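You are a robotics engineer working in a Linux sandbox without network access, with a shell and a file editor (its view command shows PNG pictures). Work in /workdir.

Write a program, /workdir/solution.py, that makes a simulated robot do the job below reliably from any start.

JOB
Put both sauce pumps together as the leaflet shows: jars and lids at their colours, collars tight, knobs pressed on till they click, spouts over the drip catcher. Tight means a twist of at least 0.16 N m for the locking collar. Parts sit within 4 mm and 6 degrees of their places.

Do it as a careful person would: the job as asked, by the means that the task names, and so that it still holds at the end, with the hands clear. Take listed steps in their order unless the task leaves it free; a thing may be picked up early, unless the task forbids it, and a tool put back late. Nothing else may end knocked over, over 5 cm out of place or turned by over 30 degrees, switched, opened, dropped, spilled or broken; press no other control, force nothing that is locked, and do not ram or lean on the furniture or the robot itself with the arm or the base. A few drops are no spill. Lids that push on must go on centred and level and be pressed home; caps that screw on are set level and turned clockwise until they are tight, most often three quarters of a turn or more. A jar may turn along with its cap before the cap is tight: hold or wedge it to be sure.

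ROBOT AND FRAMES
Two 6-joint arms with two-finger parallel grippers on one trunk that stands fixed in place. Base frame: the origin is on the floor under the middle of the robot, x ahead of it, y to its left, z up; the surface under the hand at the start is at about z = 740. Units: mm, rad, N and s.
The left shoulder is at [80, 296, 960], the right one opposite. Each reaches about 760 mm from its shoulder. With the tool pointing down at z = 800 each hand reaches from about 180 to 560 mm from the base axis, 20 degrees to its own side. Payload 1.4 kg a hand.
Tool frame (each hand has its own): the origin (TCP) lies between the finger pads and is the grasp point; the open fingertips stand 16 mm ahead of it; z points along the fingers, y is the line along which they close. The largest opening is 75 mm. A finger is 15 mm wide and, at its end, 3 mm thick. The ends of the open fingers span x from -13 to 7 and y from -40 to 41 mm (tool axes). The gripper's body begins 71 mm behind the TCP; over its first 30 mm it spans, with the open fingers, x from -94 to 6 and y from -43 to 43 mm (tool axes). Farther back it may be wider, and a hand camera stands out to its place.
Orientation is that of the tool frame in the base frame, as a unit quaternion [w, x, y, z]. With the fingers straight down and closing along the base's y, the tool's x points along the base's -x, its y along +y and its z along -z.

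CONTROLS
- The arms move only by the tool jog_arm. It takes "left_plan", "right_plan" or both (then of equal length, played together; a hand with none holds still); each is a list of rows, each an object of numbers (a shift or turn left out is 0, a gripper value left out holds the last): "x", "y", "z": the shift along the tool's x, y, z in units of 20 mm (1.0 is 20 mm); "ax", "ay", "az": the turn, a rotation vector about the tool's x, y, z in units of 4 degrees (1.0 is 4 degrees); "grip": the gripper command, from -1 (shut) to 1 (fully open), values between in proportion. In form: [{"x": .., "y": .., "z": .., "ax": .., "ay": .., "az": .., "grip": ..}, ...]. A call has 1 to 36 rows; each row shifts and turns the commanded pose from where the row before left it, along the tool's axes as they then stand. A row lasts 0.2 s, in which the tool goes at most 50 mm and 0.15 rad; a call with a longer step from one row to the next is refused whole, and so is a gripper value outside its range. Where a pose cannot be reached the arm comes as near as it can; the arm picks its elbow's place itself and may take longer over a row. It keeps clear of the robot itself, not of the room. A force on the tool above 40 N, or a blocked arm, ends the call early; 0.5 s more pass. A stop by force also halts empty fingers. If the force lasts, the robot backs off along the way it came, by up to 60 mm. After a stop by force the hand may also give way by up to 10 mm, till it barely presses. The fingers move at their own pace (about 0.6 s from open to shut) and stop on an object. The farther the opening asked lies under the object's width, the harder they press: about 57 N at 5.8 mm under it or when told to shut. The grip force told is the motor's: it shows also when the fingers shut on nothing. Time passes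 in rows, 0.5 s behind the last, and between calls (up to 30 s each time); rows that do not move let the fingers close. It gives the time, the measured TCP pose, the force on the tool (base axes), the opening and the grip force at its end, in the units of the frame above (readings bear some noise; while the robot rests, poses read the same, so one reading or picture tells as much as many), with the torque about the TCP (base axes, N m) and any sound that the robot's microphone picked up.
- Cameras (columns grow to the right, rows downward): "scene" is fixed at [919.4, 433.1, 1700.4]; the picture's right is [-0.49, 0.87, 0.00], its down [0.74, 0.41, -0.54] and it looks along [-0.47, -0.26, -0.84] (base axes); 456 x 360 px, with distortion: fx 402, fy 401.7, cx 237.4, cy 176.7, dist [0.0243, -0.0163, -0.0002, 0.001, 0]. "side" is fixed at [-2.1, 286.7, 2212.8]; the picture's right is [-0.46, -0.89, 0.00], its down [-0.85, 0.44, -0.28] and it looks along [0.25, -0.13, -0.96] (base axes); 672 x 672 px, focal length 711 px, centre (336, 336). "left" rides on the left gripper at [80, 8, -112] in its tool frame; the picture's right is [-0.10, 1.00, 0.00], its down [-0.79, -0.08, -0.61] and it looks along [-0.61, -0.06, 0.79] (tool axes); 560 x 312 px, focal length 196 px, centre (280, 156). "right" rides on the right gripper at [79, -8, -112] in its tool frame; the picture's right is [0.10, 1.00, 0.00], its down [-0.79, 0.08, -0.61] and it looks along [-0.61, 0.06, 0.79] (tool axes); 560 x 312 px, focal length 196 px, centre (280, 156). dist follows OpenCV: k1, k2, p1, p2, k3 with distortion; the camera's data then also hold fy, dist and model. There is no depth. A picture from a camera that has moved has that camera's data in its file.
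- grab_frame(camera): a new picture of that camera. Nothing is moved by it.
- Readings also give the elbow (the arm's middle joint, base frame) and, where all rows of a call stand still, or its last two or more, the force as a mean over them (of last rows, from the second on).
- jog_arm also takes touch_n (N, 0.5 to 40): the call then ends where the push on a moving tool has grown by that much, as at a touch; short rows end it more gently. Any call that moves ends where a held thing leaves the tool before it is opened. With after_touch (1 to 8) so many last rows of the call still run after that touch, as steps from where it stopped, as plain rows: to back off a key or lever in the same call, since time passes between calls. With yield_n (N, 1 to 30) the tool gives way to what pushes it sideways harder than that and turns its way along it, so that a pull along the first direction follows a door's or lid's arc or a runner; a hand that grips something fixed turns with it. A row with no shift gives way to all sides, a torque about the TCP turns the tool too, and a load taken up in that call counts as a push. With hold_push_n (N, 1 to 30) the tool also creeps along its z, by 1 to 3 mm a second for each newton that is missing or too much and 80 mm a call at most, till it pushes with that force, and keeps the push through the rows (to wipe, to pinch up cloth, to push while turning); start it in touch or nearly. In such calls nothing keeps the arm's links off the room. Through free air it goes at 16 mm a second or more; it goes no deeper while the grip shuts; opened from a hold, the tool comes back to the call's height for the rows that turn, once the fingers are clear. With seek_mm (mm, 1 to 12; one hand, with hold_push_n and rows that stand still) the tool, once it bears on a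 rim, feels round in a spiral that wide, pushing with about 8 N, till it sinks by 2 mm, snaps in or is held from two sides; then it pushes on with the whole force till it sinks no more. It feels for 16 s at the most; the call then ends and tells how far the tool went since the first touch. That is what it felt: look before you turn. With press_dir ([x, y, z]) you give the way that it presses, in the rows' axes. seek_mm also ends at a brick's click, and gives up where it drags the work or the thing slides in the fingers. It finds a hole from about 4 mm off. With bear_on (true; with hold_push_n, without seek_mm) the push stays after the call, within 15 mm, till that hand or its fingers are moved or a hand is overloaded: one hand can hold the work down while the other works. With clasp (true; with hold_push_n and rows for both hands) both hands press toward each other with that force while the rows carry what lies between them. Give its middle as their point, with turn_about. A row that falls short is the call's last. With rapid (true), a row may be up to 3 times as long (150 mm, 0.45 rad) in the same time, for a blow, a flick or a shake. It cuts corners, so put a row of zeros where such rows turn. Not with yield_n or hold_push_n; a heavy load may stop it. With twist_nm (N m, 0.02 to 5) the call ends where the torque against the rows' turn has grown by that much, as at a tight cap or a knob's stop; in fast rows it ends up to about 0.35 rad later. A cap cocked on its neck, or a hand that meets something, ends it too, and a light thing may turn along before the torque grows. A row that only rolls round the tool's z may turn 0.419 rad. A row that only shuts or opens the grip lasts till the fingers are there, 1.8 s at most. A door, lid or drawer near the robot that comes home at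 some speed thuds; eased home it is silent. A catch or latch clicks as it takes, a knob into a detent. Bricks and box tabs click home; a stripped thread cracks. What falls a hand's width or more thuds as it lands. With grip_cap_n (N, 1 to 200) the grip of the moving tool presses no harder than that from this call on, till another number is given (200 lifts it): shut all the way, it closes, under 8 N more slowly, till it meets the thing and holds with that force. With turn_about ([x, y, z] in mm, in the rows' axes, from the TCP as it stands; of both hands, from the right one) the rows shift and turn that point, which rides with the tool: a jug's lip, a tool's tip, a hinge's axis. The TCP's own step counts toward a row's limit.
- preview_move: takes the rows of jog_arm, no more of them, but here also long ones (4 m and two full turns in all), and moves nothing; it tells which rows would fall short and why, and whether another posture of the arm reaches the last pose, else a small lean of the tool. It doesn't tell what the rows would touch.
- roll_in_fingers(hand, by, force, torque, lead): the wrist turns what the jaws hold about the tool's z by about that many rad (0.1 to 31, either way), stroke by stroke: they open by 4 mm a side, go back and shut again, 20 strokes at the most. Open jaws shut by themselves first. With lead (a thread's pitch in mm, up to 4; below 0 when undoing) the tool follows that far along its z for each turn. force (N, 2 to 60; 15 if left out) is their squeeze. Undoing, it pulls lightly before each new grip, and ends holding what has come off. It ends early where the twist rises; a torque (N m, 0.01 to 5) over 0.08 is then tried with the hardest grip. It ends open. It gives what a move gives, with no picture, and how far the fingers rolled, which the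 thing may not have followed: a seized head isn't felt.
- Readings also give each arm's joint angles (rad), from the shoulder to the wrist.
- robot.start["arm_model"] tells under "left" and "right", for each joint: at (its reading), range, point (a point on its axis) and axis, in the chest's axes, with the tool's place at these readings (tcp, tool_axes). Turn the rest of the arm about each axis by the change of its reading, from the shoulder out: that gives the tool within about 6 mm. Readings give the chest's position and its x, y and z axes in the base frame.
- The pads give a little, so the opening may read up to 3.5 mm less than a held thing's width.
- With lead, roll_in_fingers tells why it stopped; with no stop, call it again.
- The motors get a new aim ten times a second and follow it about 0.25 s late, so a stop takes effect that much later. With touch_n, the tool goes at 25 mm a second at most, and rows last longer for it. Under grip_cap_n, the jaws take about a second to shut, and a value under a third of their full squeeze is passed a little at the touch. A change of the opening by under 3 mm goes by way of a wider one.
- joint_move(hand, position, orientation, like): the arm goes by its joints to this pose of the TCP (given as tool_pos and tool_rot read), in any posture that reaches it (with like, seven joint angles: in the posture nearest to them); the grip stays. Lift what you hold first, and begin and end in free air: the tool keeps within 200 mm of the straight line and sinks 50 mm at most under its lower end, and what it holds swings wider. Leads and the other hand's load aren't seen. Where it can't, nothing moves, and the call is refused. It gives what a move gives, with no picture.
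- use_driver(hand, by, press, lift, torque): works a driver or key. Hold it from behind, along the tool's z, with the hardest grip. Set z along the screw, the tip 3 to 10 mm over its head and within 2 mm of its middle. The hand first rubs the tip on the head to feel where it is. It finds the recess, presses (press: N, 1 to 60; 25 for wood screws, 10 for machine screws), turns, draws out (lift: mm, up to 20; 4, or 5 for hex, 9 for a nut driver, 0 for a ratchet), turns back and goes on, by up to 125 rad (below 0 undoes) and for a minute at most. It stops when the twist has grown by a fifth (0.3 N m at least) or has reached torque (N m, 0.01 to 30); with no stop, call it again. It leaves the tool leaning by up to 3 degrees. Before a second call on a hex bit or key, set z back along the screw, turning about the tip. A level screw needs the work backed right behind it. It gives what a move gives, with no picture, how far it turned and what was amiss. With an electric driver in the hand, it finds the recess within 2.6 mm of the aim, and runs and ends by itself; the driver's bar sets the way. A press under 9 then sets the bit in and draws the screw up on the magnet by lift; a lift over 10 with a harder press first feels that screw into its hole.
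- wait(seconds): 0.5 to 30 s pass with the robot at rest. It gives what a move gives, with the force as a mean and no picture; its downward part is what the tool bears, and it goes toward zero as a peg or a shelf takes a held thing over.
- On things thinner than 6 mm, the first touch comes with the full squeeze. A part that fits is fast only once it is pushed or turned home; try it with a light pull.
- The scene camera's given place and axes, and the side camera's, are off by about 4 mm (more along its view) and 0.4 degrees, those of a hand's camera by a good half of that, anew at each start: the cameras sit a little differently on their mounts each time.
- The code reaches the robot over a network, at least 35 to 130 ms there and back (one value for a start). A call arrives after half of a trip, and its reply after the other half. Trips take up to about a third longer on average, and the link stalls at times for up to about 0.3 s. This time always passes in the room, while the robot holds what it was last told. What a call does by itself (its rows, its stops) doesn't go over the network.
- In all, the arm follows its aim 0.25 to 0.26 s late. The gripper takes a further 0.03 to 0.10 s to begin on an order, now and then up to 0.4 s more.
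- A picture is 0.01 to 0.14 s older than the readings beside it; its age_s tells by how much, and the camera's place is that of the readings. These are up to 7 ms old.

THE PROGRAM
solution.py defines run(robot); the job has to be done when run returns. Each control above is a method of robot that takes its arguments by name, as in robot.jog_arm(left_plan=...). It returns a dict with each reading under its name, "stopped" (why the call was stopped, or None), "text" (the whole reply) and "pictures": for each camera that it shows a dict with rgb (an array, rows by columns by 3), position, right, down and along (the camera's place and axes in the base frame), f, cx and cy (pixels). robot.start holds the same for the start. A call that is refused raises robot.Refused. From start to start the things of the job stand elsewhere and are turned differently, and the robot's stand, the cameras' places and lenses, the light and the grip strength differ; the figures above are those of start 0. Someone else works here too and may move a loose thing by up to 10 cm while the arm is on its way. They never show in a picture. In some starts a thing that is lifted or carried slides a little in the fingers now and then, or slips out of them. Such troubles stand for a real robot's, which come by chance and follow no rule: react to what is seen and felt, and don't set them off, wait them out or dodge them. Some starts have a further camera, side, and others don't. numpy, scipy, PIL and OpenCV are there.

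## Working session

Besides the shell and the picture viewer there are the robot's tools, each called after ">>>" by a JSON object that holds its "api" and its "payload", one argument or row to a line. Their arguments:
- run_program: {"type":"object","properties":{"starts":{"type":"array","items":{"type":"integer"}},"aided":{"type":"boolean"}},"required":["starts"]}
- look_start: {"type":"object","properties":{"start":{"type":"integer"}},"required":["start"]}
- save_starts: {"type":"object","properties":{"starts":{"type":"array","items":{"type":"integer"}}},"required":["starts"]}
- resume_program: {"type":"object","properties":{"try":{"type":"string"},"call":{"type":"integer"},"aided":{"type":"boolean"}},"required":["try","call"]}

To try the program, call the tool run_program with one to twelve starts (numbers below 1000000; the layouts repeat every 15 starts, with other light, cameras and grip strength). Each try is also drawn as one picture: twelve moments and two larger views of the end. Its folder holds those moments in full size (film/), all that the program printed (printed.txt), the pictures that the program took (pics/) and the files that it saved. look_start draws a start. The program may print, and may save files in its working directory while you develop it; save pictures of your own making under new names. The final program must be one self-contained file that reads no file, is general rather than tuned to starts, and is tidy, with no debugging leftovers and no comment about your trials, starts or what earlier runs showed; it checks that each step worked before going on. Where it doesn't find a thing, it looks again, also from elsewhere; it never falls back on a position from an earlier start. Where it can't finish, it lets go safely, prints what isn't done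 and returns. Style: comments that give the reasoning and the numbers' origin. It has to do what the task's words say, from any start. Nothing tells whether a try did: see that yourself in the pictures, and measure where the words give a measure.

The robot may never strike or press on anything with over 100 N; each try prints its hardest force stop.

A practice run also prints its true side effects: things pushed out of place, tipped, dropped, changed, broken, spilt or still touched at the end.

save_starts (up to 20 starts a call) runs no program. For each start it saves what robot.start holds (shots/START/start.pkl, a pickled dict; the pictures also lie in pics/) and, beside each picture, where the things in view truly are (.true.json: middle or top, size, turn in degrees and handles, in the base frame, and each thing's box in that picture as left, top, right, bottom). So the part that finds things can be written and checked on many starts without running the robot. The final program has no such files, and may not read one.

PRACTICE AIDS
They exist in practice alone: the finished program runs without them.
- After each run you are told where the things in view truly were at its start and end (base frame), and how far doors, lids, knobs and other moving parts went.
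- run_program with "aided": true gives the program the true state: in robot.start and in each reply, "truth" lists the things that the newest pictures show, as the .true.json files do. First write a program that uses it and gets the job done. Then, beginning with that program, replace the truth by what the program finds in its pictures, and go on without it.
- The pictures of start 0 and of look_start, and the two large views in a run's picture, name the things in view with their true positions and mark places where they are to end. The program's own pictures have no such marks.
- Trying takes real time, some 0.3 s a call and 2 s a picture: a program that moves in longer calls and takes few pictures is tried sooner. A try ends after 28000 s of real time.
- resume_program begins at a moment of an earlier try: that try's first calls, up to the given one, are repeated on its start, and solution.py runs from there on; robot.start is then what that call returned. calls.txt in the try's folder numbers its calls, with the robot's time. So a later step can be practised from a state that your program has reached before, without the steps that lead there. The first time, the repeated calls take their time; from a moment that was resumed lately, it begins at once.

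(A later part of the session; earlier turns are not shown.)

```bash
cd /workdir; cat src/view.py src/hand.py
```

```text
# ---------------------------------------------------------------- pictures and edge fitting

GAMMA = 1.5


def lookup(image, uv):
    """Bilinear samples of a float image at points of any array shape (..., 2)."""
    flat = np.ascontiguousarray(uv, np.float32).reshape(-1, uv.shape[-2], 2)
    out = cv2.remap(image, flat, None, cv2.INTER_LINEAR, borderMode=cv2.BORDER_REPLICATE)
    return out.reshape(uv.shape[:-1] + image.shape[2:])


def ramp(value, low, high):
    return np.clip((value - low) / (high - low), 0, 1).astype(np.float32)


def camera_pose(data):
    return frame(data['position'], nearest_rotation(np.array([data['right'], data['down'], data['along']]).T))


class Picture(Node):
    """One picture of a hand camera, with its edges."""

    def __init__(self, data):
        self.rgb = np.asarray(data['rgb'])
        self.f = float(data['f'])
        self.centre = np.array([data['cx'] - 0.5, data['cy'] - 0.5])  # pixel indices count from the first one's middle
        self.read = camera_pose(data)
        super().__init__(self.read)
        self.height, self.width = self.rgb.shape[:2]
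        self.covered = np.zeros(self.rgb.shape[:2], bool)
        # Edges are placed on the light's own scale, where blur is even-handed, and then scaled by the brightness
        # round about, so that the edges of black parts count as well.
        level = self.rgb.astype(np.float32) / 128 + 0.03
        tone = cv2.GaussianBlur(level ** GAMMA, (0, 0), 0.6)
        gain = 64 / GAMMA * cv2.GaussianBlur(tone, (0, 0), 4) ** (0.5 / GAMMA - 1)
        self.gx = cv2.Scharr(tone, cv2.CV_32F, 1, 0, scale=1 / 32) * gain
        self.gy = cv2.Scharr(tone, cv2.CV_32F, 0, 1, scale=1 / 32) * gain
        self.fields, self.tints = {}, {}

    def project(self, p):
        return p[..., :2] / np.maximum(p[..., 2:], 1.0) * self.f + self.centre

    def rays(self, uv):
        xy = (np.asarray(uv, float) - self.centre) / self.f
        return np.concatenate([xy, np.ones(xy.shape[:-1] + (1,))], -1)

    def shows(self, p, border=2):
        uv = self.project(p)
        ok = (p[:, 2] > 20) & (uv.min(1) > border) & (uv[:, 0] < self.width - 1 - border) & (uv[:, 1] < self.height - 1 - border)
        at = np.rint(uv[ok]).astype(int)
        ok[ok] = ~self.covered[at[:, 1], at[:, 0]]
        return ok

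    def field(self, blur):
        """Thin edges as (cos, sin) of twice their normal's angle. Clutter of all directions averages to zero in it."""
        if not self.fields:
            xx, yy, xy = [(a * b).sum(2) / 3 for a, b in ((self.gx, self.gx), (self.gy, self.gy), (self.gx, self.gy))]
            strength = np.sqrt(xx + yy)
            thin = np.maximum(strength - cv2.GaussianBlur(strength, (0, 0), 1.6) - 0.15, 0)
            scale = thin / (thin + 1.2) / (xx + yy + 1e-6) * ~self.covered
            self.fields[0] = np.dstack([(xx - yy) * scale, 2 * xy * scale]).astype(np.float32)
        if blur not in self.fields:
            self.fields[blur] = cv2.GaussianBlur(self.fields[0], (0, 0), blur) * np.float32(math.hypot(1, blur / 0.8))
        return self.fields[blur]

    def tint(self, name, blur=0):
        """How much each pixel has a tint, from 0 to 1. Steel and white parts are like the table in hue, so 'grey' is
        whatever is busy or black, and 'bright' is a narrow band that is lighter than what lies round it."""
        tints = self.tints
        if not tints:
            r, g, b = cv2.GaussianBlur(self.rgb, (0, 0), 0.8).astype(np.float32).transpose(2, 0, 1) + 8
            top = np.maximum(np.maximum(r, g), b)
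            tints['red', 0] = ramp((r - np.maximum(g, b)) / top, 0.3, 0.5)
            tints['yellow', 0] = ramp((np.minimum(r, g) - b) / top, 0.3, 0.45)
            tints['green', 0] = ramp((g - r) / top, 0.15, 0.27) * ramp((g - b) / top, -0.1, -0.03)
            plain = 1 - cv2.dilate(np.maximum(tints['red', 0], tints['yellow', 0]), np.ones((5, 5)))
            tints['black', 0] = ramp(top / np.percentile(top[~self.covered], 55), 0.72, 0.5) * plain
            # The green channel is used, where the mat is about as light as the table.
            busy = cv2.GaussianBlur(np.hypot(self.gx[..., 1], self.gy[..., 1]), (0, 0), 1.5)
            tints['grey', 0] = np.maximum(ramp(busy, 1.3, 4) * plain, tints['black', 0])
            floor = cv2.morphologyEx(g, cv2.MORPH_OPEN, cv2.getStructuringElement(cv2.MORPH_ELLIPSE, (13, 13)))
            tints['bright', 0] = ramp(g / floor, 1.05, 1.6) * plain
        if (name, blur) not in tints:
            tints[name, blur] = cv2.GaussianBlur(tints[name, 0], (0, 0), blur)
        return tints[name, blur]


class Edges:
    """The edges of a shape that a picture should show if the shape has the pose T in the camera's frame."""

    def __init__(self, picture, shape, T, others=(), most=500):
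        self.picture = picture
        eye = inv(T)[:3, 3]
        p, t = shape.outline(eye)
        ok = picture.shows(apply(T, p))
        ok[ok] = shape.visible(p[ok], eye)
        for other, U in others:
            if ok.any():
                ok[ok] = ~other.blocks(apply(inv(U) @ T, p[ok]), inv(U)[:3, 3], 0.3)
        self.index = np.flatnonzero(ok)
        self.slack = shape.slack * picture.f / np.linalg.norm(eye)
        if len(self.index) > most:
            self.index = self.index[np.linspace(0, len(self.index) - 1, most).astype(int)]
        self.p, self.t = p[self.index], t[self.index]
        self.place(T)

    def place(self, T):
        """Sets the pixels, their normals, their weights and how they move with a nudge of T."""
        pic, R = self.picture, T[:3, :3]
        c = apply(T, self.p)
        z = np.maximum(c[:, 2], 1.0)
        D = np.zeros((len(c), 2, 3))
        D[:, 0, 0] = D[:, 1, 1] = pic.f / z
        D[:, :, 2] = -pic.f * c[:, :2] / z[:, None] ** 2
        D = D @ R
        self.uv = pic.project(c)
        self.J = np.concatenate([D, np.cross(self.p[:, None, :], D)], 2)
        d = np.einsum('nij,nj->ni', D, self.t)
        length = np.linalg.norm(d, axis=1) + 1e-9
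        self.normal = np.stack([-d[:, 1], d[:, 0]], 1) / length[:, None]
        self.across = np.einsum('ni,nij->nj', self.normal, self.J)
        self.weight = np.minimum(length * z / pic.f, 1.0)  # an edge seen end-on counts for little
        self.double = np.stack([self.normal[:, 0] ** 2 - self.normal[:, 1] ** 2, 2 * self.normal.prod(1)], 1)

    def moved(self, steps):
        return (np.float32(steps) @ np.float32(self.J.reshape(-1, 6).T)).reshape(len(steps), -1, 2) + np.float32(self.uv)

    def scores(self, steps, blur):
        """Summed agreement with the picture's edges after each of the nudges."""
        seen = lookup(self.picture.field(blur), self.moved(steps))
        return seen.reshape(len(steps), -1) @ (self.double * self.weight[:, None]).ravel().astype(np.float32)

    def territory(self):
        """How far each point may look to either side before an edge belongs to a parallel neighbour."""
        n, uv = self.normal.astype(np.float32), self.uv.astype(np.float32)
        t = n[:, ::-1] * np.float32([1, -1])
        across, along = n @ uv.T - (n * uv).sum(1)[:, None], t @ uv.T - (t * uv).sum(1)[:, None]
        near = (np.abs(along) < np.minimum(3 * np.abs(across), 4)) & (np.abs(n @ n.T) > 0.9) & (np.abs(across) > 0.8)
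        return (np.where(near & (across < 0), across / 2, -99).max(1), np.where(near & (across > 0), across / 2, 99).min(1))

    def match(self, reach, territory=None):
        """For each point the offset (pixels along its normal) of the best edge within reach, and that edge's worth."""
        s = np.arange(-reach - 1, reach + 1.01, 0.5)
        at = self.uv[:, None, :] + s[None, :, None] * self.normal[:, None, :]
        gx, gy = lookup(self.picture.gx, at), lookup(self.picture.gy, at)
        nx, ny = self.normal[:, 0, None, None], self.normal[:, 1, None, None]
        across = np.sqrt(((gx * nx + gy * ny) ** 2).mean(2))
        whole = np.sqrt((gx * gx + gy * gy).mean(2)) + 1e-6
        mid = across[:, 1:-1]
        peak = (mid >= across[:, :-2]) & (mid > across[:, 2:])
        if territory is not None:
            peak &= (s[1:-1] > territory[0][:, None] - 0.25) & (s[1:-1] < territory[1][:, None] + 0.25)
        worth = peak * mid ** 2 / (mid ** 2 + 6) * (mid / whole[:, 1:-1]) ** 6
        k = (worth * mid ** 0.3 * np.exp(-0.5 * (s[1:-1] / reach * 1.5) ** 2)).argmax(1)
        n = np.arange(len(k))
        a, b, c = across[n, k], across[n, k + 1], across[n, k + 2]
        return s[k + 1] + 0.25 * np.clip((a - c) / np.minimum(a - 2 * b + c, -1e-6), -1, 1), worth[n, k]


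class Core(Edges):
    """Points inside a see-through shape, where the picture should be busy. They guide the search and no more."""

    tint = 'grey'

    def __init__(self, picture, points, along, T, others):
        ok = picture.shows(apply(T, points))
        for other, U in others:
            ok[ok] = ~other.blocks(apply(inv(U) @ T, points[ok]), inv(U)[:3, 3], 0.3)
        self.picture, self.p, self.t = picture, points[ok], along[ok]
        self.place(T)

    def scores(self, steps, blur):
        return lookup(self.picture.tint(self.tint, max(blur, 1.4)), self.moved(steps)) @ np.float32(self.weight)


class Gleam(Core):
    """The bright band along a polished tube. The tube's outline mirrors the table and is hard to see, but the
    ceiling is mirrored where the surface faces half way between the eye and straight up."""

    tint = 'bright'

    def __init__(self, picture, points, along, radius, T, others):
        to_eye = inv(T)[:3, 3] - points
        up = (picture.T @ T)[2, :3]
        facing = to_eye / np.linalg.norm(to_eye, axis=1, keepdims=True) + up
        facing -= (facing * along).sum(1, keepdims=True) * along
        lit = (np.abs(along @ up) < 0.75) & (np.linalg.norm(facing, axis=1) > 0.3)
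        points = points + radius * facing / (np.linalg.norm(facing, axis=1, keepdims=True) + 1e-9)
        super().__init__(picture, points[lit], along[lit], T, others)
        self.width = radius * picture.f / np.linalg.norm(to_eye, axis=1).mean()
        self.slack = 0.15 * self.width

    def match(self, reach, territory=None):
        s = np.arange(-reach - 0.5, reach + 0.51, 0.5)
        wide = np.arange(-math.ceil(reach + 1.6 * self.width), math.ceil(reach + 1.6 * self.width) + 0.1, 0.5)
        light = lookup(np.float32(self.picture.rgb[..., 1]), self.uv[:, None] + wide[:, None] * self.normal[:, None]) + 8
        inner, outer = [np.exp(-0.5 * ((wide[:, None] - s) / (k * self.width)) ** 2) for k in (0.35, 0.9)]
        rise = (light @ (inner / inner.sum(0))) / (light @ (outer / outer.sum(0))) - 1
        k, n = rise[:, 1:-1].argmax(1), np.arange(len(rise))
        a, b, c = rise[n, k], rise[n, k + 1], rise[n, k + 2]
        worth = (b >= np.maximum(a, c)) * ramp(b, 0.02, 0.12)
        return s[k + 1] + 0.25 * np.clip((a - c) / np.minimum(a - 2 * b + c, -1e-6), -1, 1), worth


def cues(picture, shape, T, others, most):
    """All that one picture should show of a shape."""
    found = [Edges(picture, shape, T, others, most // 2 if shape.tube else most)]
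    if shape.tube:
        found.append(Gleam(picture, *shape.tube, T, others))
    if shape.core:
        found.append(Core(picture, *shape.core, T, others))
    return [cue for cue in found if len(cue.p) >= 10]


class Fit:
    """Where a shape is, from a guess T and that guess's covariance. A view is a picture, the pose of T's frame in
    that camera's frame, and the other shapes with their poses there."""

    def __init__(self, views, shape, T, covariance, draws=1500):
        self.views, self.shape = views, shape
        self.T, self.score, self.count = T, 0.0, 0.0
        self.guess, self.prior = T, np.linalg.inv(covariance)
        self.search(covariance, draws)
        self.refine()

    def search(self, covariance, draws):
        """Coarse to fine: draw nudges, keep the best few, draw again round them, until they agree within a pixel."""
        root = np.linalg.cholesky(covariance)
        random = np.random.default_rng(0)
        for _ in range(2):
            most = 160 if len(self.views) == 1 else 90
            edges = [e for picture, C, others in self.views for e in cues(picture, self.shape, C @ self.T, others, most)]
            if not edges:
                return
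            offset = gap(self.guess, self.T)
            steps = random.standard_normal((draws, 6)) @ root.T
            steps[0] = 0
            across = np.vstack([e.across for e in edges])
            for round_ in range(7):
                scatter = math.sqrt(np.mean((across @ np.cov(steps.T) * across).sum(1)))
                if scatter < 0.6:
                    break
                blur = 0.7 if scatter < 2.5 else 1.4 if scatter < 7 else 2.8
                total = steps + offset
                worth = agreement(edges, steps, blur) - 0.003 * ((total @ self.prior) * total).sum(1)
                best = steps[np.argsort(-worth)[:24]]
                width = 0.4 * np.linalg.cholesky(np.cov(best.T) + 0.01 * np.cov(steps.T) + 1e-4 * covariance)
                steps = np.vstack([best, np.repeat(best, 16, 0) + random.standard_normal((384, 6)) @ width.T])
                if round_ >= 3:
                    steps = np.vstack([best[:1], best[0] + 0.7 * (steps - steps.mean(0))])
            self.T = nudge(self.T, steps[0])
            if np.abs(across @ steps[0]).max() < 6:
                return
            root, draws = root * 0.35, 400

    def refine(self):
        """Least squares on the nearest edges, with less and less patience for those far off."""
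        most = 500 if len(self.views) == 1 else 250
        self.seen = [(cue, C) for picture, C, others in self.views
                     for cue in cues(picture, self.shape, C @ self.T, others, most) if type(cue) is not Core]
        if not self.seen:
            return
        territory = [e.territory() for e, _ in self.seen]
        slack = np.hstack([np.full(len(e.p), e.slack) for e, _ in self.seen])
        for reach in (2.5, 2, 1.5, 1.5, 1.5):
            off, worth = np.hstack([e.match(reach + round(2 * e.slack) / 2, t if reach < 2.5 else None)
                                    for (e, _), t in zip(self.seen, territory)])
            A, weight = np.vstack([e.across for e, _ in self.seen]), np.hstack([e.weight for e, _ in self.seen])
            step = np.zeros(6)
            for _ in range(3):
                w = weight * worth / (1 + ((off - A @ step) / (0.4 * reach + 1.5 * slack)) ** 2) ** 2
                # Neighbouring points err alike (bevels, blur), so a whole part is trusted like 40 points of 0.5 pixel.
                w *= min(0.4, 40 * len(self.views) / max(w.sum(), 1)) / (0.5 + slack) ** 2
                H, g = (A.T * w) @ A, (A.T * w) @ off
                step = np.linalg.solve(H + self.prior, g - self.prior @ gap(self.guess, self.T))
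            self.T = nudge(self.T, step)
            for e, C in self.seen:
                e.place(C @ self.T)
        self.information, self.pull = H, g - H @ step
        self.found = worth * np.exp(-0.5 * ((off - A @ step) / (0.8 + slack)) ** 2)
        self.count = float(weight.sum())
        self.score = float(weight @ self.found) / self.count
        self.surprise = math.sqrt(gap(self.guess, self.T) @ self.prior @ gap(self.guess, self.T))


def agreement(edges, steps, blur):
    """Mean agreement of several pictures' edges with the shape's after each of the nudges."""
    return sum(e.scores(steps, blur) for e in edges) / sum(e.weight.sum() for e in edges)


# ---------------------------------------------------------------- the hand's own shape

# A finger in the tool's frame, traced in the hand camera's pictures: at each z its thickness and its far edge. Its
# near face is flat.
FINGER_Z = np.array([-57.0, -46, -36, -20, -4, 8, 14, 16])
FINGER_THICK = np.array([25.0, 23.3, 18.8, 11.8, 6.8, 5.0, 3.8, 3.2])
FINGER_FAR = np.array([-94.0, -92, -63, -39, -24, -16, -10.5, -8])
FINGER_NEAR, FINGER_TIP = 6.0, 16.0


def finger_points():
    """Points on one finger, from its pad outward, each with the room that it is to keep: little at the tip."""
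    points = []
    for z in (16, 13, 9, 5, 0, -6, -13, -20, -28, -37, -46, -57, -66):
        far, thick, room = np.interp(z, FINGER_Z, FINGER_FAR), np.interp(z, FINGER_Z, FINGER_THICK), 1.2 + 0.06 * (16 - z)
        for x in np.linspace(far, FINGER_NEAR, math.ceil((FINGER_NEAR - far) / (3.5 + 0.09 * (16 - z))) + 1):
            points += [(x, y, z, room) for y in np.linspace(room, max(thick, room), 2 + (thick > 12))]
    return np.array(points)


def body_points():
    """The same for the gripper's body (a box), the motor, the camera and its stalk (round bars)."""
    box = np.stack(np.meshgrid(np.linspace(-92, 4, 9), np.linspace(-42, 42, 8), np.linspace(-100, -62, 4)), -1)
    points = [(*p, 9) for p in box.reshape(-1, 3) if abs(p[0] + 44) > 45 or abs(p[1]) > 40 or p[2] > -63]
    for a, b, radius in (((-44, 0, -100), (-44, 0, -190), 44), ((86, -16, -120), (86, 16, -120), 30), ((80, 0, -127), (0, 0, -127), 22)):
        points += [(*p, radius) for p in spread(a, b, 15)]
    return np.array(points)


FINGER_POINTS, BODY_POINTS = finger_points(), body_points()
# The corners that come lowest when the tool is tilted, with their room.
HAND_CORNERS = np.array([(x, s * y, z, room) for s in (-1, 1) for x, y, z, room in (
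    (6, 12, 16, 1.2), (-8, 12, 16, 1.2), (-16, 12, 8, 1.7), (-92, 42, -46, 5), (-92, 42, -62, 9), (86, 16, -120, 30))])


def hand_points(opening):
    """Points on the whole hand (tool axes), with their room in a fourth column."""
    finger = FINGER_POINTS + [0, opening / 2, 0, 0]
    return np.vstack([finger, finger * [1, -1, 1, 1], BODY_POINTS])


def finger_lines(opening):
    """The three edges of each finger that the camera sees: near outer, near inner and far inner."""
    near, inner = np.full(8, FINGER_NEAR), np.full(8, opening / 2 + 0.8)
    return np.array([[np.stack([x, side * y, FINGER_Z], 1) for x, y in
                      ((near, inner + FINGER_THICK - 1.6), (near, inner), (FINGER_FAR, inner))] for side in (-1, 1)])


def hand_mask(picture, mount, opening):
    """The pixels that the hand itself covers."""
    mask = np.zeros((picture.height, picture.width), np.uint8)
    for finger in finger_lines(opening):
        uv = picture.project(apply(inv(mount), finger))
        for k in range(7):
            cv2.fillConvexPoly(mask, cv2.convexHull(np.rint(uv[:, k:k + 2].reshape(-1, 2) * 8).astype(np.int32)), 1, shift=3)
    rack = picture.project(apply(inv(mount), [(6, -68, -58), (6, 68, -58)]))
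    cv2.fillConvexPoly(mask, np.int32([*rack, *(rack[::-1] + [0, picture.height])]), 1)
    return cv2.dilate(mask, np.ones((5, 5), np.uint8)) > 0


class Fingers:
    """The fingers' outline as a shape to fit: it tells where the camera truly sits on the hand."""

    slack, core, tube = 0.0, None, None

    def __init__(self, opening):
        # The edges that stand out against the room, as traced: (z, outer y beyond the pad) and (z, far x).
        outer = [(14, 3.0), (8, 4.2), (-4, 6.05), (-20, 11), (-36, 18), (-48, 23), (-57, 24.2)]
        far = [(13, -10.5), (6, -17), (-4, -23.9), (-16, -31.2), (-28, -39), (-40, -48)]
        pieces = []
        for s in (-1, 1):
            lines = [[(FINGER_NEAR, s * (opening / 2 + y), z) for z, y in outer],
                     [(5.8, s * (opening / 2 + y), FINGER_TIP) for y in (1.3, 2.3)]]
            if opening > 25:
                lines.append([(x, s * (opening / 2 + 0.78), z) for z, x in far])
            pieces += [(np.array(a), np.array(b)) for line in lines for a, b in zip(line, line[1:])]
        self.points = np.array([a + (b - a) * (k + 0.5) / 4 for a, b in pieces for k in range(4)])
        self.along = np.array([unit(b - a) for a, b in pieces for _ in range(4)])

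    def outline(self, eye):
        return self.points, self.along

    def visible(self, points, eye):
        return np.ones(len(points), bool)
```

```bash
cd /workdir; cat src/arm.py src/parts.py
```

```text
# ---------------------------------------------------------------- moving an arm

# A joint comes to rest short of its command by this much (rad), when moved down and up: its friction.
LAG = np.array([[-4, -13, -11, -6, -7, -5], [4, 13, 6, 7.5, 7, 6]]) / 1000
LEVER = np.array([400, 450, 330, 240, 170, 60])  # mm that the tool and its load move for one rad of each joint

# Why the true tool is not where it is read, as (usual value, spread); all are refined from the pictures.
OFFSET, FLEX, PLAY, BASE, WOBBLE = slice(0, 6), slice(6, 12), slice(12, 18), slice(18, 24), slice(24, 30)
ARM_USUAL = np.concatenate([np.radians([0, 0, -0.5, 0.7, 0, 0]),  # joint zeros
                            np.radians([0, 0.05, 0.22, 0.55, 0.3, 0.3]),  # give under gravity, per N m
                            np.radians([-0.17, -0.03, 0, -0.03, -0.08, 0]),  # play, taken up against the motor
                            np.zeros(12)])  # the arm's foot, and a rest that changes with the posture
ARM_SPREAD = np.concatenate([np.radians([1.0, 1.0, 1.5, 2.0, 1.3, 1.5]), np.radians([0.01, 0.05, 0.2, 0.4, 0.5, 0.4]),
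                             np.radians([0.05, 0.04, 0.05, 0.06, 0.06, 0.06]),
                             [3, 3, 3, 0.004, 0.004, 0.004], [0.9, 0.9, 0.9, 0.003, 0.003, 0.003]])


class Trouble(Exception):
    """A step did not go as planned; the caller looks again and tries anew."""


class Lost(Trouble):
    """A thing is not where it was thought to be."""

    def __init__(self, thing):
        super().__init__(f'the {thing.name} was lost from sight')
        self.thing = thing


class Arm:
    """One arm. Poses that go in and out are true ones; the readings' error and the joints' lag are made up for here."""

    def __init__(self, robot, hand):
        self.robot, self.hand = robot, hand
        self.error = ARM_USUAL.copy()
        self.lag = np.zeros(6)  # command less reading
        self.aim, self.sure = None, False  # the commanded pose, and whether it is known for certain
        self.held = None
        self.take(robot.start)
        self.given_mount = inv(self.read) @ camera_pose(robot.start['pictures'][hand])
        self.mount = Node(self.given_mount)  # where the camera truly sits on the hand
        self.last_q = self.q  # the posture for which the wobble was last known

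    def correct(self, step):
        self.error = self.error + step

    def take(self, reply):
        self.reply = reply
        self.width = float(reply[self.hand + '_grip_width'])
        self.force = np.array(reply[self.hand + '_contact_force'], float)
        self.take_pose(frame(reply[self.hand + '_tool_pos'], quat_to_matrix(reply[self.hand + '_tool_rot'])))

    def take_pose(self, read):
        self.read, self.q = read, inverse(self.hand, read)
        if self.aim is not None:
            self.lag = inverse(self.hand, self.aim) - self.q

    def joint_terms(self, q, lag):
        return np.hstack([np.eye(6), np.diag(gravity_torque(self.hand, q)), np.diag(np.tanh(lag / 0.003))])

    def foot(self):
        base = frame(arm_base(self.hand))
        return nudge(base, self.error[BASE]) @ inv(base)

    def pose(self):
        """Where the tool truly is."""
        q = self.q + self.joint_terms(self.q, self.lag) @ self.error[:18]
        return self.foot() @ nudge(forward(self.hand, q)[0], self.error[WOBBLE])

    def sensitivity(self):
        """How pose() changes with each term of the error."""
        return np.hstack([tool_jacobian(self.hand, self.q) @ self.joint_terms(self.q, self.lag),
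                          adjoint(inv(self.read) @ frame(arm_base(self.hand))), np.eye(6)])

    def joints_for(self, T, start=None):
        """The joint readings at which the tool truly has the pose T, when it comes from the readings start."""
        true = inverse(self.hand, inv(self.foot()) @ T @ inv(nudge(np.eye(4), self.error[WOBBLE])))
        q = true - self.joint_terms(true, self.lag) @ self.error[:18]
        way = q - (self.q if start is None else start)
        return true - self.joint_terms(q, np.where(np.abs(way) > 0.0005, np.sign(way) * LAG[1], self.lag)) @ self.error[:18]

    def jog(self, rows, **options):
        self.take(self.robot.jog_arm(**{self.hand + '_plan': rows}, **options))
        return self.reply['stopped']

    def usual_aim(self):
        return forward(self.hand, self.q + np.clip(self.lag, LAG[0], LAG[1]))[0]

    def lose_aim(self):
        """After a call in which the robot chose its own way, the commanded pose can only be guessed."""
        self.aim, self.sure = self.usual_aim(), False

    def resync(self):
        """Makes the commanded pose known again; for free air only."""
        self.aim, self.sure = self.usual_aim(), True
        self.take(self.robot.joint_move(hand=self.hand, position=[float(v) for v in self.aim[:3, 3]],
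                                        orientation=[float(v) for v in matrix_to_quat(self.aim[:3, :3])]))

    def rows_to(self, commands):
        """Rows that lead the commanded pose through the given ones, within the limits of 50 mm and 0.15 rad a row."""
        rows = []
        for T in commands:
            whole = gap(self.aim, T)
            n = max(1, math.ceil(max(np.linalg.norm(whole[:3]) / 49, np.linalg.norm(whole[3:]) / 0.148)))
            for k in range(n):
                step = gap(self.aim, T) / (n - k)
                self.aim = nudge(self.aim, step)
                rows.append(dict(zip(('x', 'y', 'z', 'ax', 'ay', 'az'),
                                     map(float, np.concatenate([step[:3] / 20, np.degrees(step[3:]) / 4])))))
        return rows

    def run(self, rows, **options):
        for first in range(0, len(rows), 36):
            stopped = self.jog(rows[first:first + 36], **options)
            if stopped or any('out of reach' in key and key.startswith(self.hand) for key in self.reply):
                self.lose_aim()
                raise Trouble(f'the {self.hand} arm was stopped: {stopped or "out of reach"}')

    def follow(self, path, opening=None, share=1.0, still=0):
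        """Goes through true tool poses, one to a row. Each command leads by the lag that its joint will have."""
        commands, at, lag = [], self.q, np.clip(self.lag, 2 * LAG[0], 2 * LAG[1])
        for T in path:
            q = self.joints_for(T, at)
            way = q - at
            moving = np.abs(way) * LEVER > 0.1
            usual = np.where(way > 0, LAG[1], LAG[0])
            # A joint that goes on the same way by a little keeps the lag that it has shown.
            keeps = (lag * way > 0) & (np.abs(q - self.q) < 0.03) & (np.abs(lag) > 0.5 * np.abs(usual))
            lag = np.where(moving & ~keeps, share * usual, lag)
            at = np.where(moving, q, at)
            commands.append(forward(self.hand, at + lag)[0])
        rows = self.rows_to(commands) + [{'x': 0.0} for _ in range(still)]
        if opening is not None:
            rows[0]['grip'] = float(opening / 37.5 - 1)
        self.run(rows)

    def go(self, *stops, pace=20.0, still=1):
        """Straight lines through true poses, at about pace mm a row."""
        path = []
        for A, B in zip((self.pose(),) + stops, stops):
            n = max(1, math.ceil(length(gap(A, B)) / pace))
            path += [between(A, B, (k + 1) / n) for k in range(n)]
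        self.follow(path, still=still)

    def miss(self, T, point=(0, 0, 0)):
        """How far (room axes) a point of the tool is from where it would be at the pose T."""
        return apply(self.pose(), point) - apply(T, point)

    def settle(self, T, within, point=(0, 0, 0), tries=4):
        """Creeps up on the pose T till the point (tool axes) is within so many mm along each of the room's axes.
        Reversals are made a little short, since a joint is easy to move on, and hard to take back."""
        for _ in range(tries):
            if np.linalg.norm(self.miss(T, point) / within) < 1 and np.linalg.norm(gap(self.pose(), T)[3:]) < 0.015:
                return
            self.follow([T], share=0.75, still=2)

    def set_grip(self, opening, **options):
        self.jog([{'grip': float(opening / 37.5 - 1)}], **options)


# ---------------------------------------------------------------- the parts

# Sizes were measured in close pictures. Each part's frame has its origin under its middle, z up, y to the back.
TABLE, MAT = 740.0, 8.0
POCKET_X, POCKET_Y, POCKET_FLOOR = 50.2, 31.3, 10.0
TRAY_Y, TRAY_FLOOR = -61.0, 7.0
BARREL_Y, RISER_Y = 20.0, -28.0


def outline_of(corners):
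    return list(zip(corners, corners[1:] + corners[:1]))


STAND = Shape([prism(0, 31.55, 95, 61.95, 0, 52), prism(0, -61.95, 95, 31.55, 0, 13)],
              [prism(s * POCKET_X, POCKET_Y, 28.5, 53.4, POCKET_FLOOR, 52) for s in (-1, 1)]
              + [prism(0, TRAY_Y, 82.5, 27.3, TRAY_FLOOR, 13)], step=3.1,
              lines=[line for s in (-1, 1) for line in outline_of(
                  [(s * x, -30.4, z) for x, z in ((20, 32.5), (80, 32.5), (80, 48), (20, 48))])])
JAR = Shape([prism(0, 0, 26.7, 51.7, 0, 85, 6.5)], [prism(0, 0, 24.3, 49.3, 3, 85, 5)], step=2.6)
LID = Shape([prism(0, 0, 28, 53, 0.5, 9)], [disc(0, BARREL_Y, 15.7, 0.5, 9), disc(0, RISER_Y, 10.1, 0.5, 9)], step=2.1)
BODY = Shape([prism(0, 0, 23, 48, 0, 7.3, 8), disc(0, BARREL_Y, 14.8, 7.3, 104), disc(0, RISER_Y, 9.5, 7.3, 92.3)],
             [disc(0, BARREL_Y, 10.8, 10, 104), disc(0, RISER_Y, 5.8, 60, 92.3)], step=2.1)
CATCHER = Shape([prism(0, 0, 79.5, 24.6, 0, 18, 7)], [prism(0, 0, 77.5, 22.6, 2, 18, 6)], step=2.6)
PLUNGER = Shape([disc(0, 0, 10.4, 0, 16), disc(0, 0, 4.9, 16, 89)], step=2.1)
BALL = Shape([], bars=[((0, 0, 0), (0, 0, 0), 6.9)])
SPRING = Shape([disc(0, 0, 10.1, -22.2, 22.2)], step=1.6, slack=0.4,
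               core=(np.array([(x, y, z) for x in (-7, 7) for y in (-7, 7) for z in np.linspace(-22, 22, 20)]), np.ones((80, 3)) / 3 ** 0.5))
COLLAR = Shape([disc(0, 0, 19.8, 0, 18.5)], [disc(0, 0, 5.7, 15.5, 18.5)], step=1.6)
KNOB = Shape([disc(0, 0, 9, 0, 13.5), disc(0, 0, 15.2, 13.5, 22.3)], step=1.6)
SPOUT_AXIS = np.array([(0, 0, 0), (0, 0, 34)] + [(0, -14 + 14 * math.cos(a), 48 + 14 * math.sin(a)) for a in np.linspace(0, math.pi / 2, 4)]
                      + [(0, -57 - 8 * math.sin(a), 54 + 8 * math.cos(a)) for a in np.linspace(0, math.pi / 2, 3)] + [(0, -65, 42)])
SPOUT_LEGS = list(zip(SPOUT_AXIS, SPOUT_AXIS[1:]))
SPOUT = Shape([disc(0, 0, 5.4, 0, 24), disc(0, 0, 9, 24, 28), disc(0, 0, 5.9, 28, 34), disc(0, -65, 5.9, 42, 54)],
              bars=[(a, b, 5.9) for a, b in SPOUT_LEGS[1:-1]], step=1.6,
              tube=(np.vstack([spread(a, b, 1.0) for a, b in SPOUT_LEGS]),
                    np.array([unit(b - a) for a, b in SPOUT_LEGS for _ in spread(a, b, 1.0)]), 5.7))
PLUNGER_HOLDERS = [(-116.7, 105.6), (-46.7, 105.6)]
SPOUT_HOLDERS = [(42.7, 116.6), (114.4, 116.6)]
LID_RAILS = [(105.5, -74.8), (105.5, 68.3)]
SMALL_MAT = Shape([prism(0, 0, 150, 150, 0, MAT)] + [disc(x, y, 14.4, MAT, 18.7) for x, y in PLUNGER_HOLDERS]
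                  + [disc(x, -40, 6.7, MAT, 19.5) for x in (-116.4, -56.4)]
                  + [disc(x, y, 10, MAT, 33) for x, y in SPOUT_HOLDERS],
                  [disc(x, y, 5.8, 10, 33) for x, y in SPOUT_HOLDERS]
                  + [disc(x, y, 10.9, MAT, 18.7) for x, y in PLUNGER_HOLDERS], step=4.1)
LID_MAT = Shape([prism(0, 0, 150, 150, 0, MAT)]
                + [prism(x, y + s * 42.5, 36, 4, MAT, 19.5) for x, y in LID_RAILS for s in (-1, 1)], step=4.1)
LEAFLET = Shape([prism(0, 0, 210, 149.5, -2, 0)], step=8.0,
                lines=[((x, -142.5, 0), (x, 119.5, 0)) for x in (-101, 0, 101)] + [((-202, y, 0), (202, y, 0)) for y in (-55.5, 32, 119.5)])


class Kind:
    """What is known of a kind of part: how many there are, its tint, and the poses in which it rests on level ground,
    each with the turn about the vertical after which it looks the same (0 if it is round). It is set down in the first."""

    def __init__(self, name, count, shape, tint, rests, round_=False, step=4.0):
        self.name, self.count, self.shape, self.tint, self.rests, self.round = name, count, shape, tint, rests, round_
        self.cloud, self.step = shape.surface(step), step
        self.usable_rests = 2 if name in ('spring', 'spout') else 1
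        self.least_score = 0.3 if name in ('leaflet', 'spring') else 0.4


def lifted(z, R=None):
    return frame((0, 0, z), R)


LEVEL = np.eye(4)
FIXED = ('small mat', 'lid mat', 'leaflet')
KINDS = {k.name: k for k in [
    Kind('small mat', 1, SMALL_MAT, 'green', [(LEVEL, 360)]),
    Kind('lid mat', 1, LID_MAT, 'green', [(LEVEL, 360)]),
    Kind('leaflet', 1, LEAFLET, 'grey', [(lifted(142, rot_x(66)), 360)], step=10.0),
    Kind('stand', 1, STAND, 'grey', [(LEVEL, 360)]),
    *[Kind(colour + ' jar', 1, JAR, colour, [(LEVEL, 180)]) for colour in ('red', 'yellow')],
    *[Kind(colour + ' lid', 1, LID, colour, [(LEVEL, 360), (lifted(12), 360)]) for colour in ('red', 'yellow')],
    Kind('catcher', 1, CATCHER, 'black', [(LEVEL, 180)]),
    Kind('body', 2, BODY, 'grey', [(LEVEL, 360)], step=3.0),
    Kind('plunger', 2, PLUNGER, 'grey', [(LEVEL, 0)], True, 3.0),
    Kind('ball', 2, BALL, 'grey', [(lifted(7), 0)], True, 3.0),
    Kind('spring', 2, SPRING, 'grey', [(lifted(22.5), 0), (lifted(10.4, rot_y(90)), 180)], True, 3.0),
    Kind('collar', 2, COLLAR, 'grey', [(LEVEL, 0)], True, 3.0),
    Kind('knob', 2, KNOB, 'grey', [(LEVEL, 0)], True, 3.0),
    Kind('spout', 2, SPOUT, 'grey', [(lifted(10.8, rot_y(s * 95)), 360) for s in (-1, 1)], step=3.0)]}
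```

```bash
cd /workdir; cat src/grips.py src/world.py src/seats.py
```

```text
# ---------------------------------------------------------------- how each part can be held

X_AXIS, Y_AXIS = np.eye(3)[:2]
PITCHES = np.arange(-22, 22) * 90 / 11  # these steps take in 33 degrees, the most that the hand can lean at table level
# Where on the pads a part may lie, as x, z and a cost: low parts can only be had by the tips, or by one corner.
DEEP, MIDWAY = [(-3, 2, 0)], [(-3, 5, 0), (-2, 9, 0.15), (-8, 9, 0.25)]
BY_TIPS = [(-2, 9, 0), (-2, 11, 0.15), (-8, 9.5, 0.2), (2, 11, 0.25), (-8, 11, 0.4)]


def hold(point, axis, width, pads, spare=18.0, cost=0.0):
    """Grips that close along the axis on the point, coming from all round; they open by spare mm over the width."""
    start = unit(np.cross(axis, Y_AXIS)) if abs(axis[2]) > 0.9 else -UP
    for y in (np.array(axis, float), -np.array(axis, float)):
        for angle in PITCHES:
            z = rot(y * math.radians(angle)) @ start
            for x, depth, extra in pads:
                T = frame(point, np.array([np.cross(y, z), y, z]).T) @ frame((-x, 0, -depth))
                yield T, width, min(width + spare, 75.0), cost + extra


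def spins(step=20):
    return [frame(R=rot_z(a)) for a in range(0, 360, step)]


class Grips:
    """The grips of a kind in which the hand touches the part with its pads alone, as tool poses in the part's frame,
    and the turns after which the part is as it was."""

    def __init__(self, name, turns, *holds):
        shape, usable = KINDS[name].shape, []
        ups = np.array([(rest @ turn)[2, :3] for rest, _ in KINDS[name].rests for turn in turns])
        for T, width, opening, cost in (grip for grips in holds for grip in grips):
            if (ups @ T[:3, 2]).min() > -0.2:
                continue  # it would come from below, however the part lies
            shut, wide = hand_points(width), hand_points(opening)
            points = np.vstack([shut - [0, 0, 0, 0.8]] + [wide - [0, 0, back, 0] for back in (0, 12, 30)])
            p = apply(T, points[:, :3])
            near = np.linalg.norm(p - shape.middle, axis=1) < shape.radius + points[:, 3]
            if (shape.distance(p[near]) >= points[near, 3]).all():
                usable.append((T, width, opening, cost))
        self.tools, self.widths, self.openings, self.costs = map(np.array, zip(*usable))
        self.turns = np.array(turns)


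def all_grips():
    grips = {
        'stand': Grips('stand', [LEVEL], *[hold((0, y, 39), X_AXIS, 43.4, DEEP, cost=abs(y - 20) / 40) for y in (20, 0, 45)]),
        # In its tray the catcher is too close to the stand's wall for a finger, so it is pinched by its own wall.
        'catcher': Grips('catcher', spins(180), hold((0, 0, 11), Y_AXIS, 49.2, BY_TIPS[:3], 22),
                         *[hold((x, -23.6, 15), Y_AXIS, 2.0, BY_TIPS[:3], 16, 0.1 + abs(x) / 100) for x in (0, -40, 40)],
                         hold((78.5, 0, 15), X_AXIS, 2.0, BY_TIPS[:3], 16, 0.8)),
        'body': Grips('body', [LEVEL], *[hold((0, y, z), rot_z(a)[:, 0], width, MIDWAY[:1], 22, cost) for a in range(0, 180, 15)
                                         for y, z, width, cost in ((BARREL_Y, 97, 29.6, 0), (RISER_Y, 82, 19, 0.6))]),
        'plunger': Grips('plunger', spins(), hold((0, 0, 74), Y_AXIS, 9.8, MIDWAY[:1], 22), hold((0, 0, 50), Y_AXIS, 9.8, BY_TIPS[:1], 22, 0.5)),
        # A ball has one way of being held; it is the ball that may be turned any way.
        'ball': Grips('ball', [spin @ frame(R=rot_y(a)) for spin in spins(10) for a in PITCHES[17:30]],
                      [grip for grip in hold((0, 0, 0), Y_AXIS, 13.8, BY_TIPS, 16) if grip[0][2, 2] < -0.999 and grip[0][1, 1] > 0]),
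        'spring': Grips('spring', [spin @ flip for spin in spins() for flip in (LEVEL, frame(R=rot_x(180)))],
                        [grip for grip in hold((0, 0, 12), Y_AXIS, 20.2, MIDWAY) if grip[0][2, 2] < 0.01 and grip[0][1, 1] > 0]),
        # A collar is screwed on by a roll about the tool's own axis.
        'collar': Grips('collar', spins(), hold((0, 0, 10.5), X_AXIS, 39.6, [(0, 8.5, 0), (-8, 9, 0.2)])),
        'knob': Grips('knob', spins(), hold((0, 0, 18), X_AXIS, 30.4, MIDWAY)),
        # A lying spout leans by 5 degrees on its flange.
        'spout': Grips('spout', [LEVEL], hold((0, 0, 40), Y_AXIS, 11.8, BY_TIPS, 14, 0.5), hold((0, 0, 11), Y_AXIS, 10.8, BY_TIPS[:3], 16, 0.3),
                       *[hold((0, y, 62), axis, 11.8, pads, 16, cost) for y, cost in ((-30, 0), (-42, 0.2))
                         for axis, pads in ((rot_y(5) @ UP, BY_TIPS[1:]), (rot_y(-5) @ UP, BY_TIPS[1:]), (X_AXIS, MIDWAY[:1]))])}
    jar = Grips('red jar', [LEVEL], *[hold((0, y, 71), X_AXIS, 53.4, DEEP, 20, abs(y) / 60) for y in (0, -25, 25)],
                *[hold((x, 0, 76), X_AXIS, 2.4, MIDWAY[:1], 20, 2.0) for x in (-25.5, 25.5)],
                *[hold((0, y, 76), Y_AXIS, 2.4, MIDWAY[:1], 20, 2.4) for y in (-50.5, 50.5)])
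    lid = Grips('red lid', [LEVEL], *[hold((0, y, 4.7), X_AXIS, 56, BY_TIPS[1:] + [(-2, 12.5, 0.3)], 17, abs(y) / 50) for y in (0, -15, 15)])
    return {**grips, 'red jar': jar, 'yellow jar': jar, 'red lid': lid, 'yellow lid': lid}


# ---------------------------------------------------------------- where things are

class Thing(Node):
    """A part in the room. While it is held, its pose is kept in the frame of that hand's tool."""

    def __init__(self, kind, T):
        super().__init__(T)
        self.kind, self.shape, self.name = kind, kind.shape, kind.name
        self.holder = None
        self.parent = None  # the part that it sits in or on, once it is in its place

    def pose(self):
        return self.T if self.holder is None else self.holder.pose() @ self.T


def own_axes(T, covariance):
    """A covariance given along the room's axes, along the axes of T."""
    A = adjoint(frame(R=T[:3, :3].T))
    return A @ covariance @ A.T


class World:
    """The arms, the things and the latest pictures, all tied together in one filter."""

    def __init__(self, robot):
        self.robot, self.filter = robot, Filter()
        self.arms = {hand: Arm(robot, hand) for hand in SIDE}
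        self.things, self.pictures = [], []
        for arm in self.arms.values():
            self.filter.put(arm, [], np.diag(ARM_SPREAD ** 2))
            self.filter.put(arm.mount, [], variances([1.6, 1.6, 3.0], 0.15))
            self.fit_mount(arm, Picture(robot.start['pictures'][arm.hand]))

    def fit_mount(self, arm, picture):
        """The wide open fingers show where the camera sits."""
        fit = Fit([(picture, np.eye(4), [])], Fingers(arm.width), *self.filter.relation(arm.mount, ORIGIN))
        if fit.score > 0.55:
            self.filter.observe(arm.mount, ORIGIN, fit.T, fit.information, fit.pull)

    def tool_error(self, arm):
        """The terms of the tool pose's error. The wobble is forgotten as the arm leaves the posture it was seen in."""
        kept = np.ones(len(ARM_SPREAD))
        kept[WOBBLE] = math.exp(-np.linalg.norm(arm.q - arm.last_q) / 0.8)
        arm.error, arm.last_q = arm.error * kept, arm.q
        self.filter.put(arm, [(arm, np.diag(kept))], np.diag((1 - kept ** 2) * ARM_SPREAD ** 2))
        return arm.sensitivity()

    def look(self, arm):
        picture = Picture(self.robot.grab_frame(camera=arm.hand)['pictures'][arm.hand])
        arm.take_pose(picture.read @ inv(arm.given_mount))
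        error = adjoint(inv(arm.mount.T)) @ self.tool_error(arm)
        picture.T, picture.arm = arm.pose() @ arm.mount.T, arm
        picture.covered = hand_mask(picture, arm.mount.T, arm.width)
        self.filter.put(picture, [(arm, error), (arm.mount, np.eye(6))], variances(0.15, 0.03))
        self.pictures.append(picture)
        return picture

    def forget_pictures(self):
        while self.pictures:
            self.filter.drop(self.pictures.pop())

    def add(self, kind, T, covariance):
        thing = Thing(kind, T)
        self.things.append(thing)
        self.filter.put(thing, [], covariance)
        return thing

    def remove(self, thing):
        self.things.remove(thing)
        self.filter.drop(thing)

    def put(self, thing, T, covariance, holder=None):
        """Starts afresh on a thing's pose: in the room, or in the frame of the holder's tool."""
        if thing.holder:
            thing.holder.held = None
        thing.T, thing.holder, thing.parent = T, holder, None
        if holder:
            holder.held = thing
        self.filter.put(thing, [], self.spinless(thing.kind, covariance))

    def tie(self, thing, parent, local, play):
        """The thing has that pose in its parent's frame, but for the play."""
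        self.put(thing, parent.T @ local, play)
        self.filter.put(thing, [(parent, adjoint(inv(local)))], self.spinless(thing.kind, play))
        thing.parent = parent

    def family(self, thing):
        """The thing and all that rides on it."""
        return [thing] + [t for child in self.things if child.parent is thing for t in self.family(child)]

    def loosen(self, thing, covariance):
        """The thing may have shifted by so much, and what rides on it along with it."""
        shove = Node(thing.T)
        self.filter.put(shove, [], self.spinless(thing.kind, covariance))
        for member in self.family(thing):
            self.filter.put(member, [(member, np.eye(6)), (shove, adjoint(inv(member.T) @ thing.T))], variances(0, 0))
        self.filter.drop(shove)

    def named(self, name):
        return [thing for thing in self.things if thing.name == name]

    def in_camera(self, picture, thing):
        return inv(picture.arm.mount.T) @ thing.T if thing.holder is picture.arm else inv(picture.T) @ thing.pose()

    def in_the_way(self, picture, shape, T, but=None):
        """The shapes and poses of the things that may hide a shape at T, all in the picture's frame."""
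        middle, others = apply(T, shape.middle), []
        for other in self.things:
            U = self.in_camera(picture, other)
            if other is not but and bar_distance(apply(U, [other.shape.middle]), (0, 0, 0), middle, other.shape.radius)[0] < shape.radius:
                others.append((other.shape, U))
        return others

    def fit(self, picture, thing):
        T, covariance = self.filter.relation(picture.arm.mount if thing.holder else picture, thing)
        return Fit([(picture, np.eye(4), self.in_the_way(picture, thing.shape, T, thing))], thing.shape, T, covariance)

    def accept(self, picture, thing, fit):
        self.filter.observe(picture.arm.mount if thing.holder else picture, thing, fit.T, fit.information, fit.pull)

    def study(self, picture, things=None):
        """Fits the things, the largest first, and takes in the good fits. Gives each thing's fit."""
        fits = {}
        for thing in sorted(self.things if things is None else things, key=lambda t: -t.shape.radius):
            if thing.holder in (None, picture.arm):
                fit = fits[thing] = self.fit(picture, thing)
                fit.good = fit.count > 20 and fit.score > thing.kind.least_score and fit.surprise < 5
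                if fit.good:
                    self.accept(picture, thing, fit)
        return fits

    def mats(self):
        return [thing for thing in self.things if thing.kind.tint == 'green']

    def ground(self, xy):
        """Height of the table or mat at each of the places."""
        z = np.full(len(xy), TABLE)
        for mat in self.mats():
            z[np.abs((xy - mat.T[:2, 3]) @ mat.T[:2, :2]).max(1) < 150] = TABLE + MAT
        return z

    def on_table(self, xy):
        """The table ends a little in front of the mats."""
        return xy[..., 0] > self.mats()[0].T[0, 3] - 203

    def underside(self, kind, T):
        """The ground's heights under the part's lowest points."""
        p = apply(T, kind.cloud)
        return self.ground(p[p[:, 2] < p[:, 2].min() + 6, :2])

    def grounded(self, kind, T):
        """A scanned pose, moved up or down if it has come to lie over other ground."""
        lowest = apply(T, kind.cloud)[:, 2].min()
        if lowest > TABLE + MAT + 3:
            return T
        return shifted(T, UP * (self.underside(kind, T).mean() - lowest))

    def resting(self, kind, T, mm, deg):
        """Covariance of a resting part's pose. It is level, unless it lies across the edge of a mat."""
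        ground = np.hstack([self.underside(kind, shifted(T, (x, y, 0))) for x in (-mm, mm) for y in (-mm, mm)])
        rise, lean = (0.3, 0.15) if np.ptp(ground) == 0 else (0.7 * mm, deg)
        if kind.name == 'spout':
            rise, lean = max(rise, 1.0), max(lean, 2.0)
        middle = frame(apply(T, kind.shape.middle))
        A = adjoint(inv(T) @ middle)
        return self.spinless(kind, A @ variances([mm, mm, rise], [lean, lean, deg]) @ A.T)

    @staticmethod
    def spinless(kind, covariance):
        """A round part's turn about its axis can't be seen and does not matter, so it is held fixed."""
        free = np.array([1, 1, 1, kind.name != 'ball', kind.name != 'ball', not kind.round], float)
        return covariance * np.outer(free, free) + variances(0.01, 0.01)


# ---------------------------------------------------------------- where each part belongs

class Seat:
    """A part's place in the frame of its parent. The part is let go at the pose local, to which it comes straight
    down from entry mm higher, and ends drop mm lower. It has play mm of room to each side."""

    def __init__(self, parent, local, entry, play, drop=0.0, yaws=(0,), upright=False):
        self.parent, self.entry, self.play, self.drop, self.upright = parent, entry, play, drop, upright
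        self.locals = [local @ frame(R=rot_z(yaw)) for yaw in yaws]
        self.costs = [0.4 * bool(yaw) + abs(yaw) / 150 for yaw in yaws]

    def place(self):
        return Place([self.parent.T @ local for local in self.locals], self.entry + 15, self.costs, self.upright)


def in_barrel(z):
    return frame((0, BARREL_Y, z))


def seat_for(name, parent, x=0.0):
    return {'jar': lambda: Seat(parent, frame((x, POCKET_Y, POCKET_FLOOR)), 42, 1.5),
            'catcher': lambda: Seat(parent, frame((0, TRAY_Y, TRAY_FLOOR)), 6, 2.5),
            'body': lambda: Seat(parent, lifted(3), 82, 1.2),
            'lid': lambda: Seat(parent, lifted(82), 22, 0.6),
            'ball': lambda: Seat(parent, in_barrel(114), 0, 3.0, drop=97),
            'spring': lambda: Seat(parent, in_barrel(108), 18.5, 0.6, drop=62),
            'plunger': lambda: Seat(parent, in_barrel(69), 35, 0.4),
            'collar': lambda: Seat(parent, in_barrel(91), 67, 0.6, upright=True),
            'knob': lambda: Seat(parent, lifted(78), 11, 0.4),
            'spout': lambda: Seat(parent, frame((0, RISER_Y, 68.3)), 24, 0.4, yaws=range(-105, 106, 15))}[name.split()[-1]]()


def stand_site(world):
    """Where the stand is best worked on, and the parts in its way. A collar can only be screwed on with the fingers
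    straight down, which the left arm manages up to 430 mm from its axis; the nearer the right arm is as well, the
    fewer small parts have to be passed over. So the stand is drawn along the gap between the mats."""
    stand = world.named('stand')[0]
    loose = [t for t in world.things if t.name not in FIXED + ('stand',) and not t.parent]
    corners = np.array([(x, y, 0) for x in (-95, 95) for y in (-93.5, 93.5)])
    rim = np.vstack([spread(corners[a], corners[b], 20) for a, b in ((0, 1), (1, 3), (3, 2), (2, 0))] + [corners])
    options = []
    for shift in np.mgrid[-250:60:10.0, -100:101:10.0, 0:1].reshape(3, -1).T:
        T = shifted(stand.T, shift)
        edge = apply(T, rim * 1.09)[:, :2]
        if shift.any() and (world.ground(edge).max() > TABLE or not world.on_table(edge + [5, 0]).all() or edge[:, 0].min() < 185):
            continue
        barrels = apply(T, [(s * POCKET_X, POCKET_Y + BARREL_Y, 0) for s in (-1, 1)])
        left, right = [np.linalg.norm((barrels - arm_base(hand))[:, :2], axis=1).max() for hand in SIDE]
        options.append(((max(left - 420, 0) / 30) ** 2 + (max(right - 450, 0) / 150) ** 2 + 0.5 * shift.any(), T))
    best = (np.inf,)
    for cost, T in sorted(options, key=lambda o: o[0]):
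        if cost < best[0]:
            way = [between(stand.T, T, part) for part in (0.2, 0.4, 0.6, 0.8, 1)]
            near = [t for t in loose if np.linalg.norm(t.T[:2, 3] - way[2][:2, 3]) < 400 and (T != stand.T).any()]
            room = {t: min(STAND.distance(apply(inv(U) @ t.T, t.kind.cloud[::4])).min() for U in way) for t in near}
            now = {t: STAND.distance(apply(inv(stand.T) @ t.T, t.kind.cloud[::4])).min() for t in near}
            in_way = [t for t in near if room[t] < min(22, now[t] - 1)]
            best = min(best, (cost + 0.7 * len(in_way), T, in_way), key=lambda o: o[0])
    return best[1:]
```

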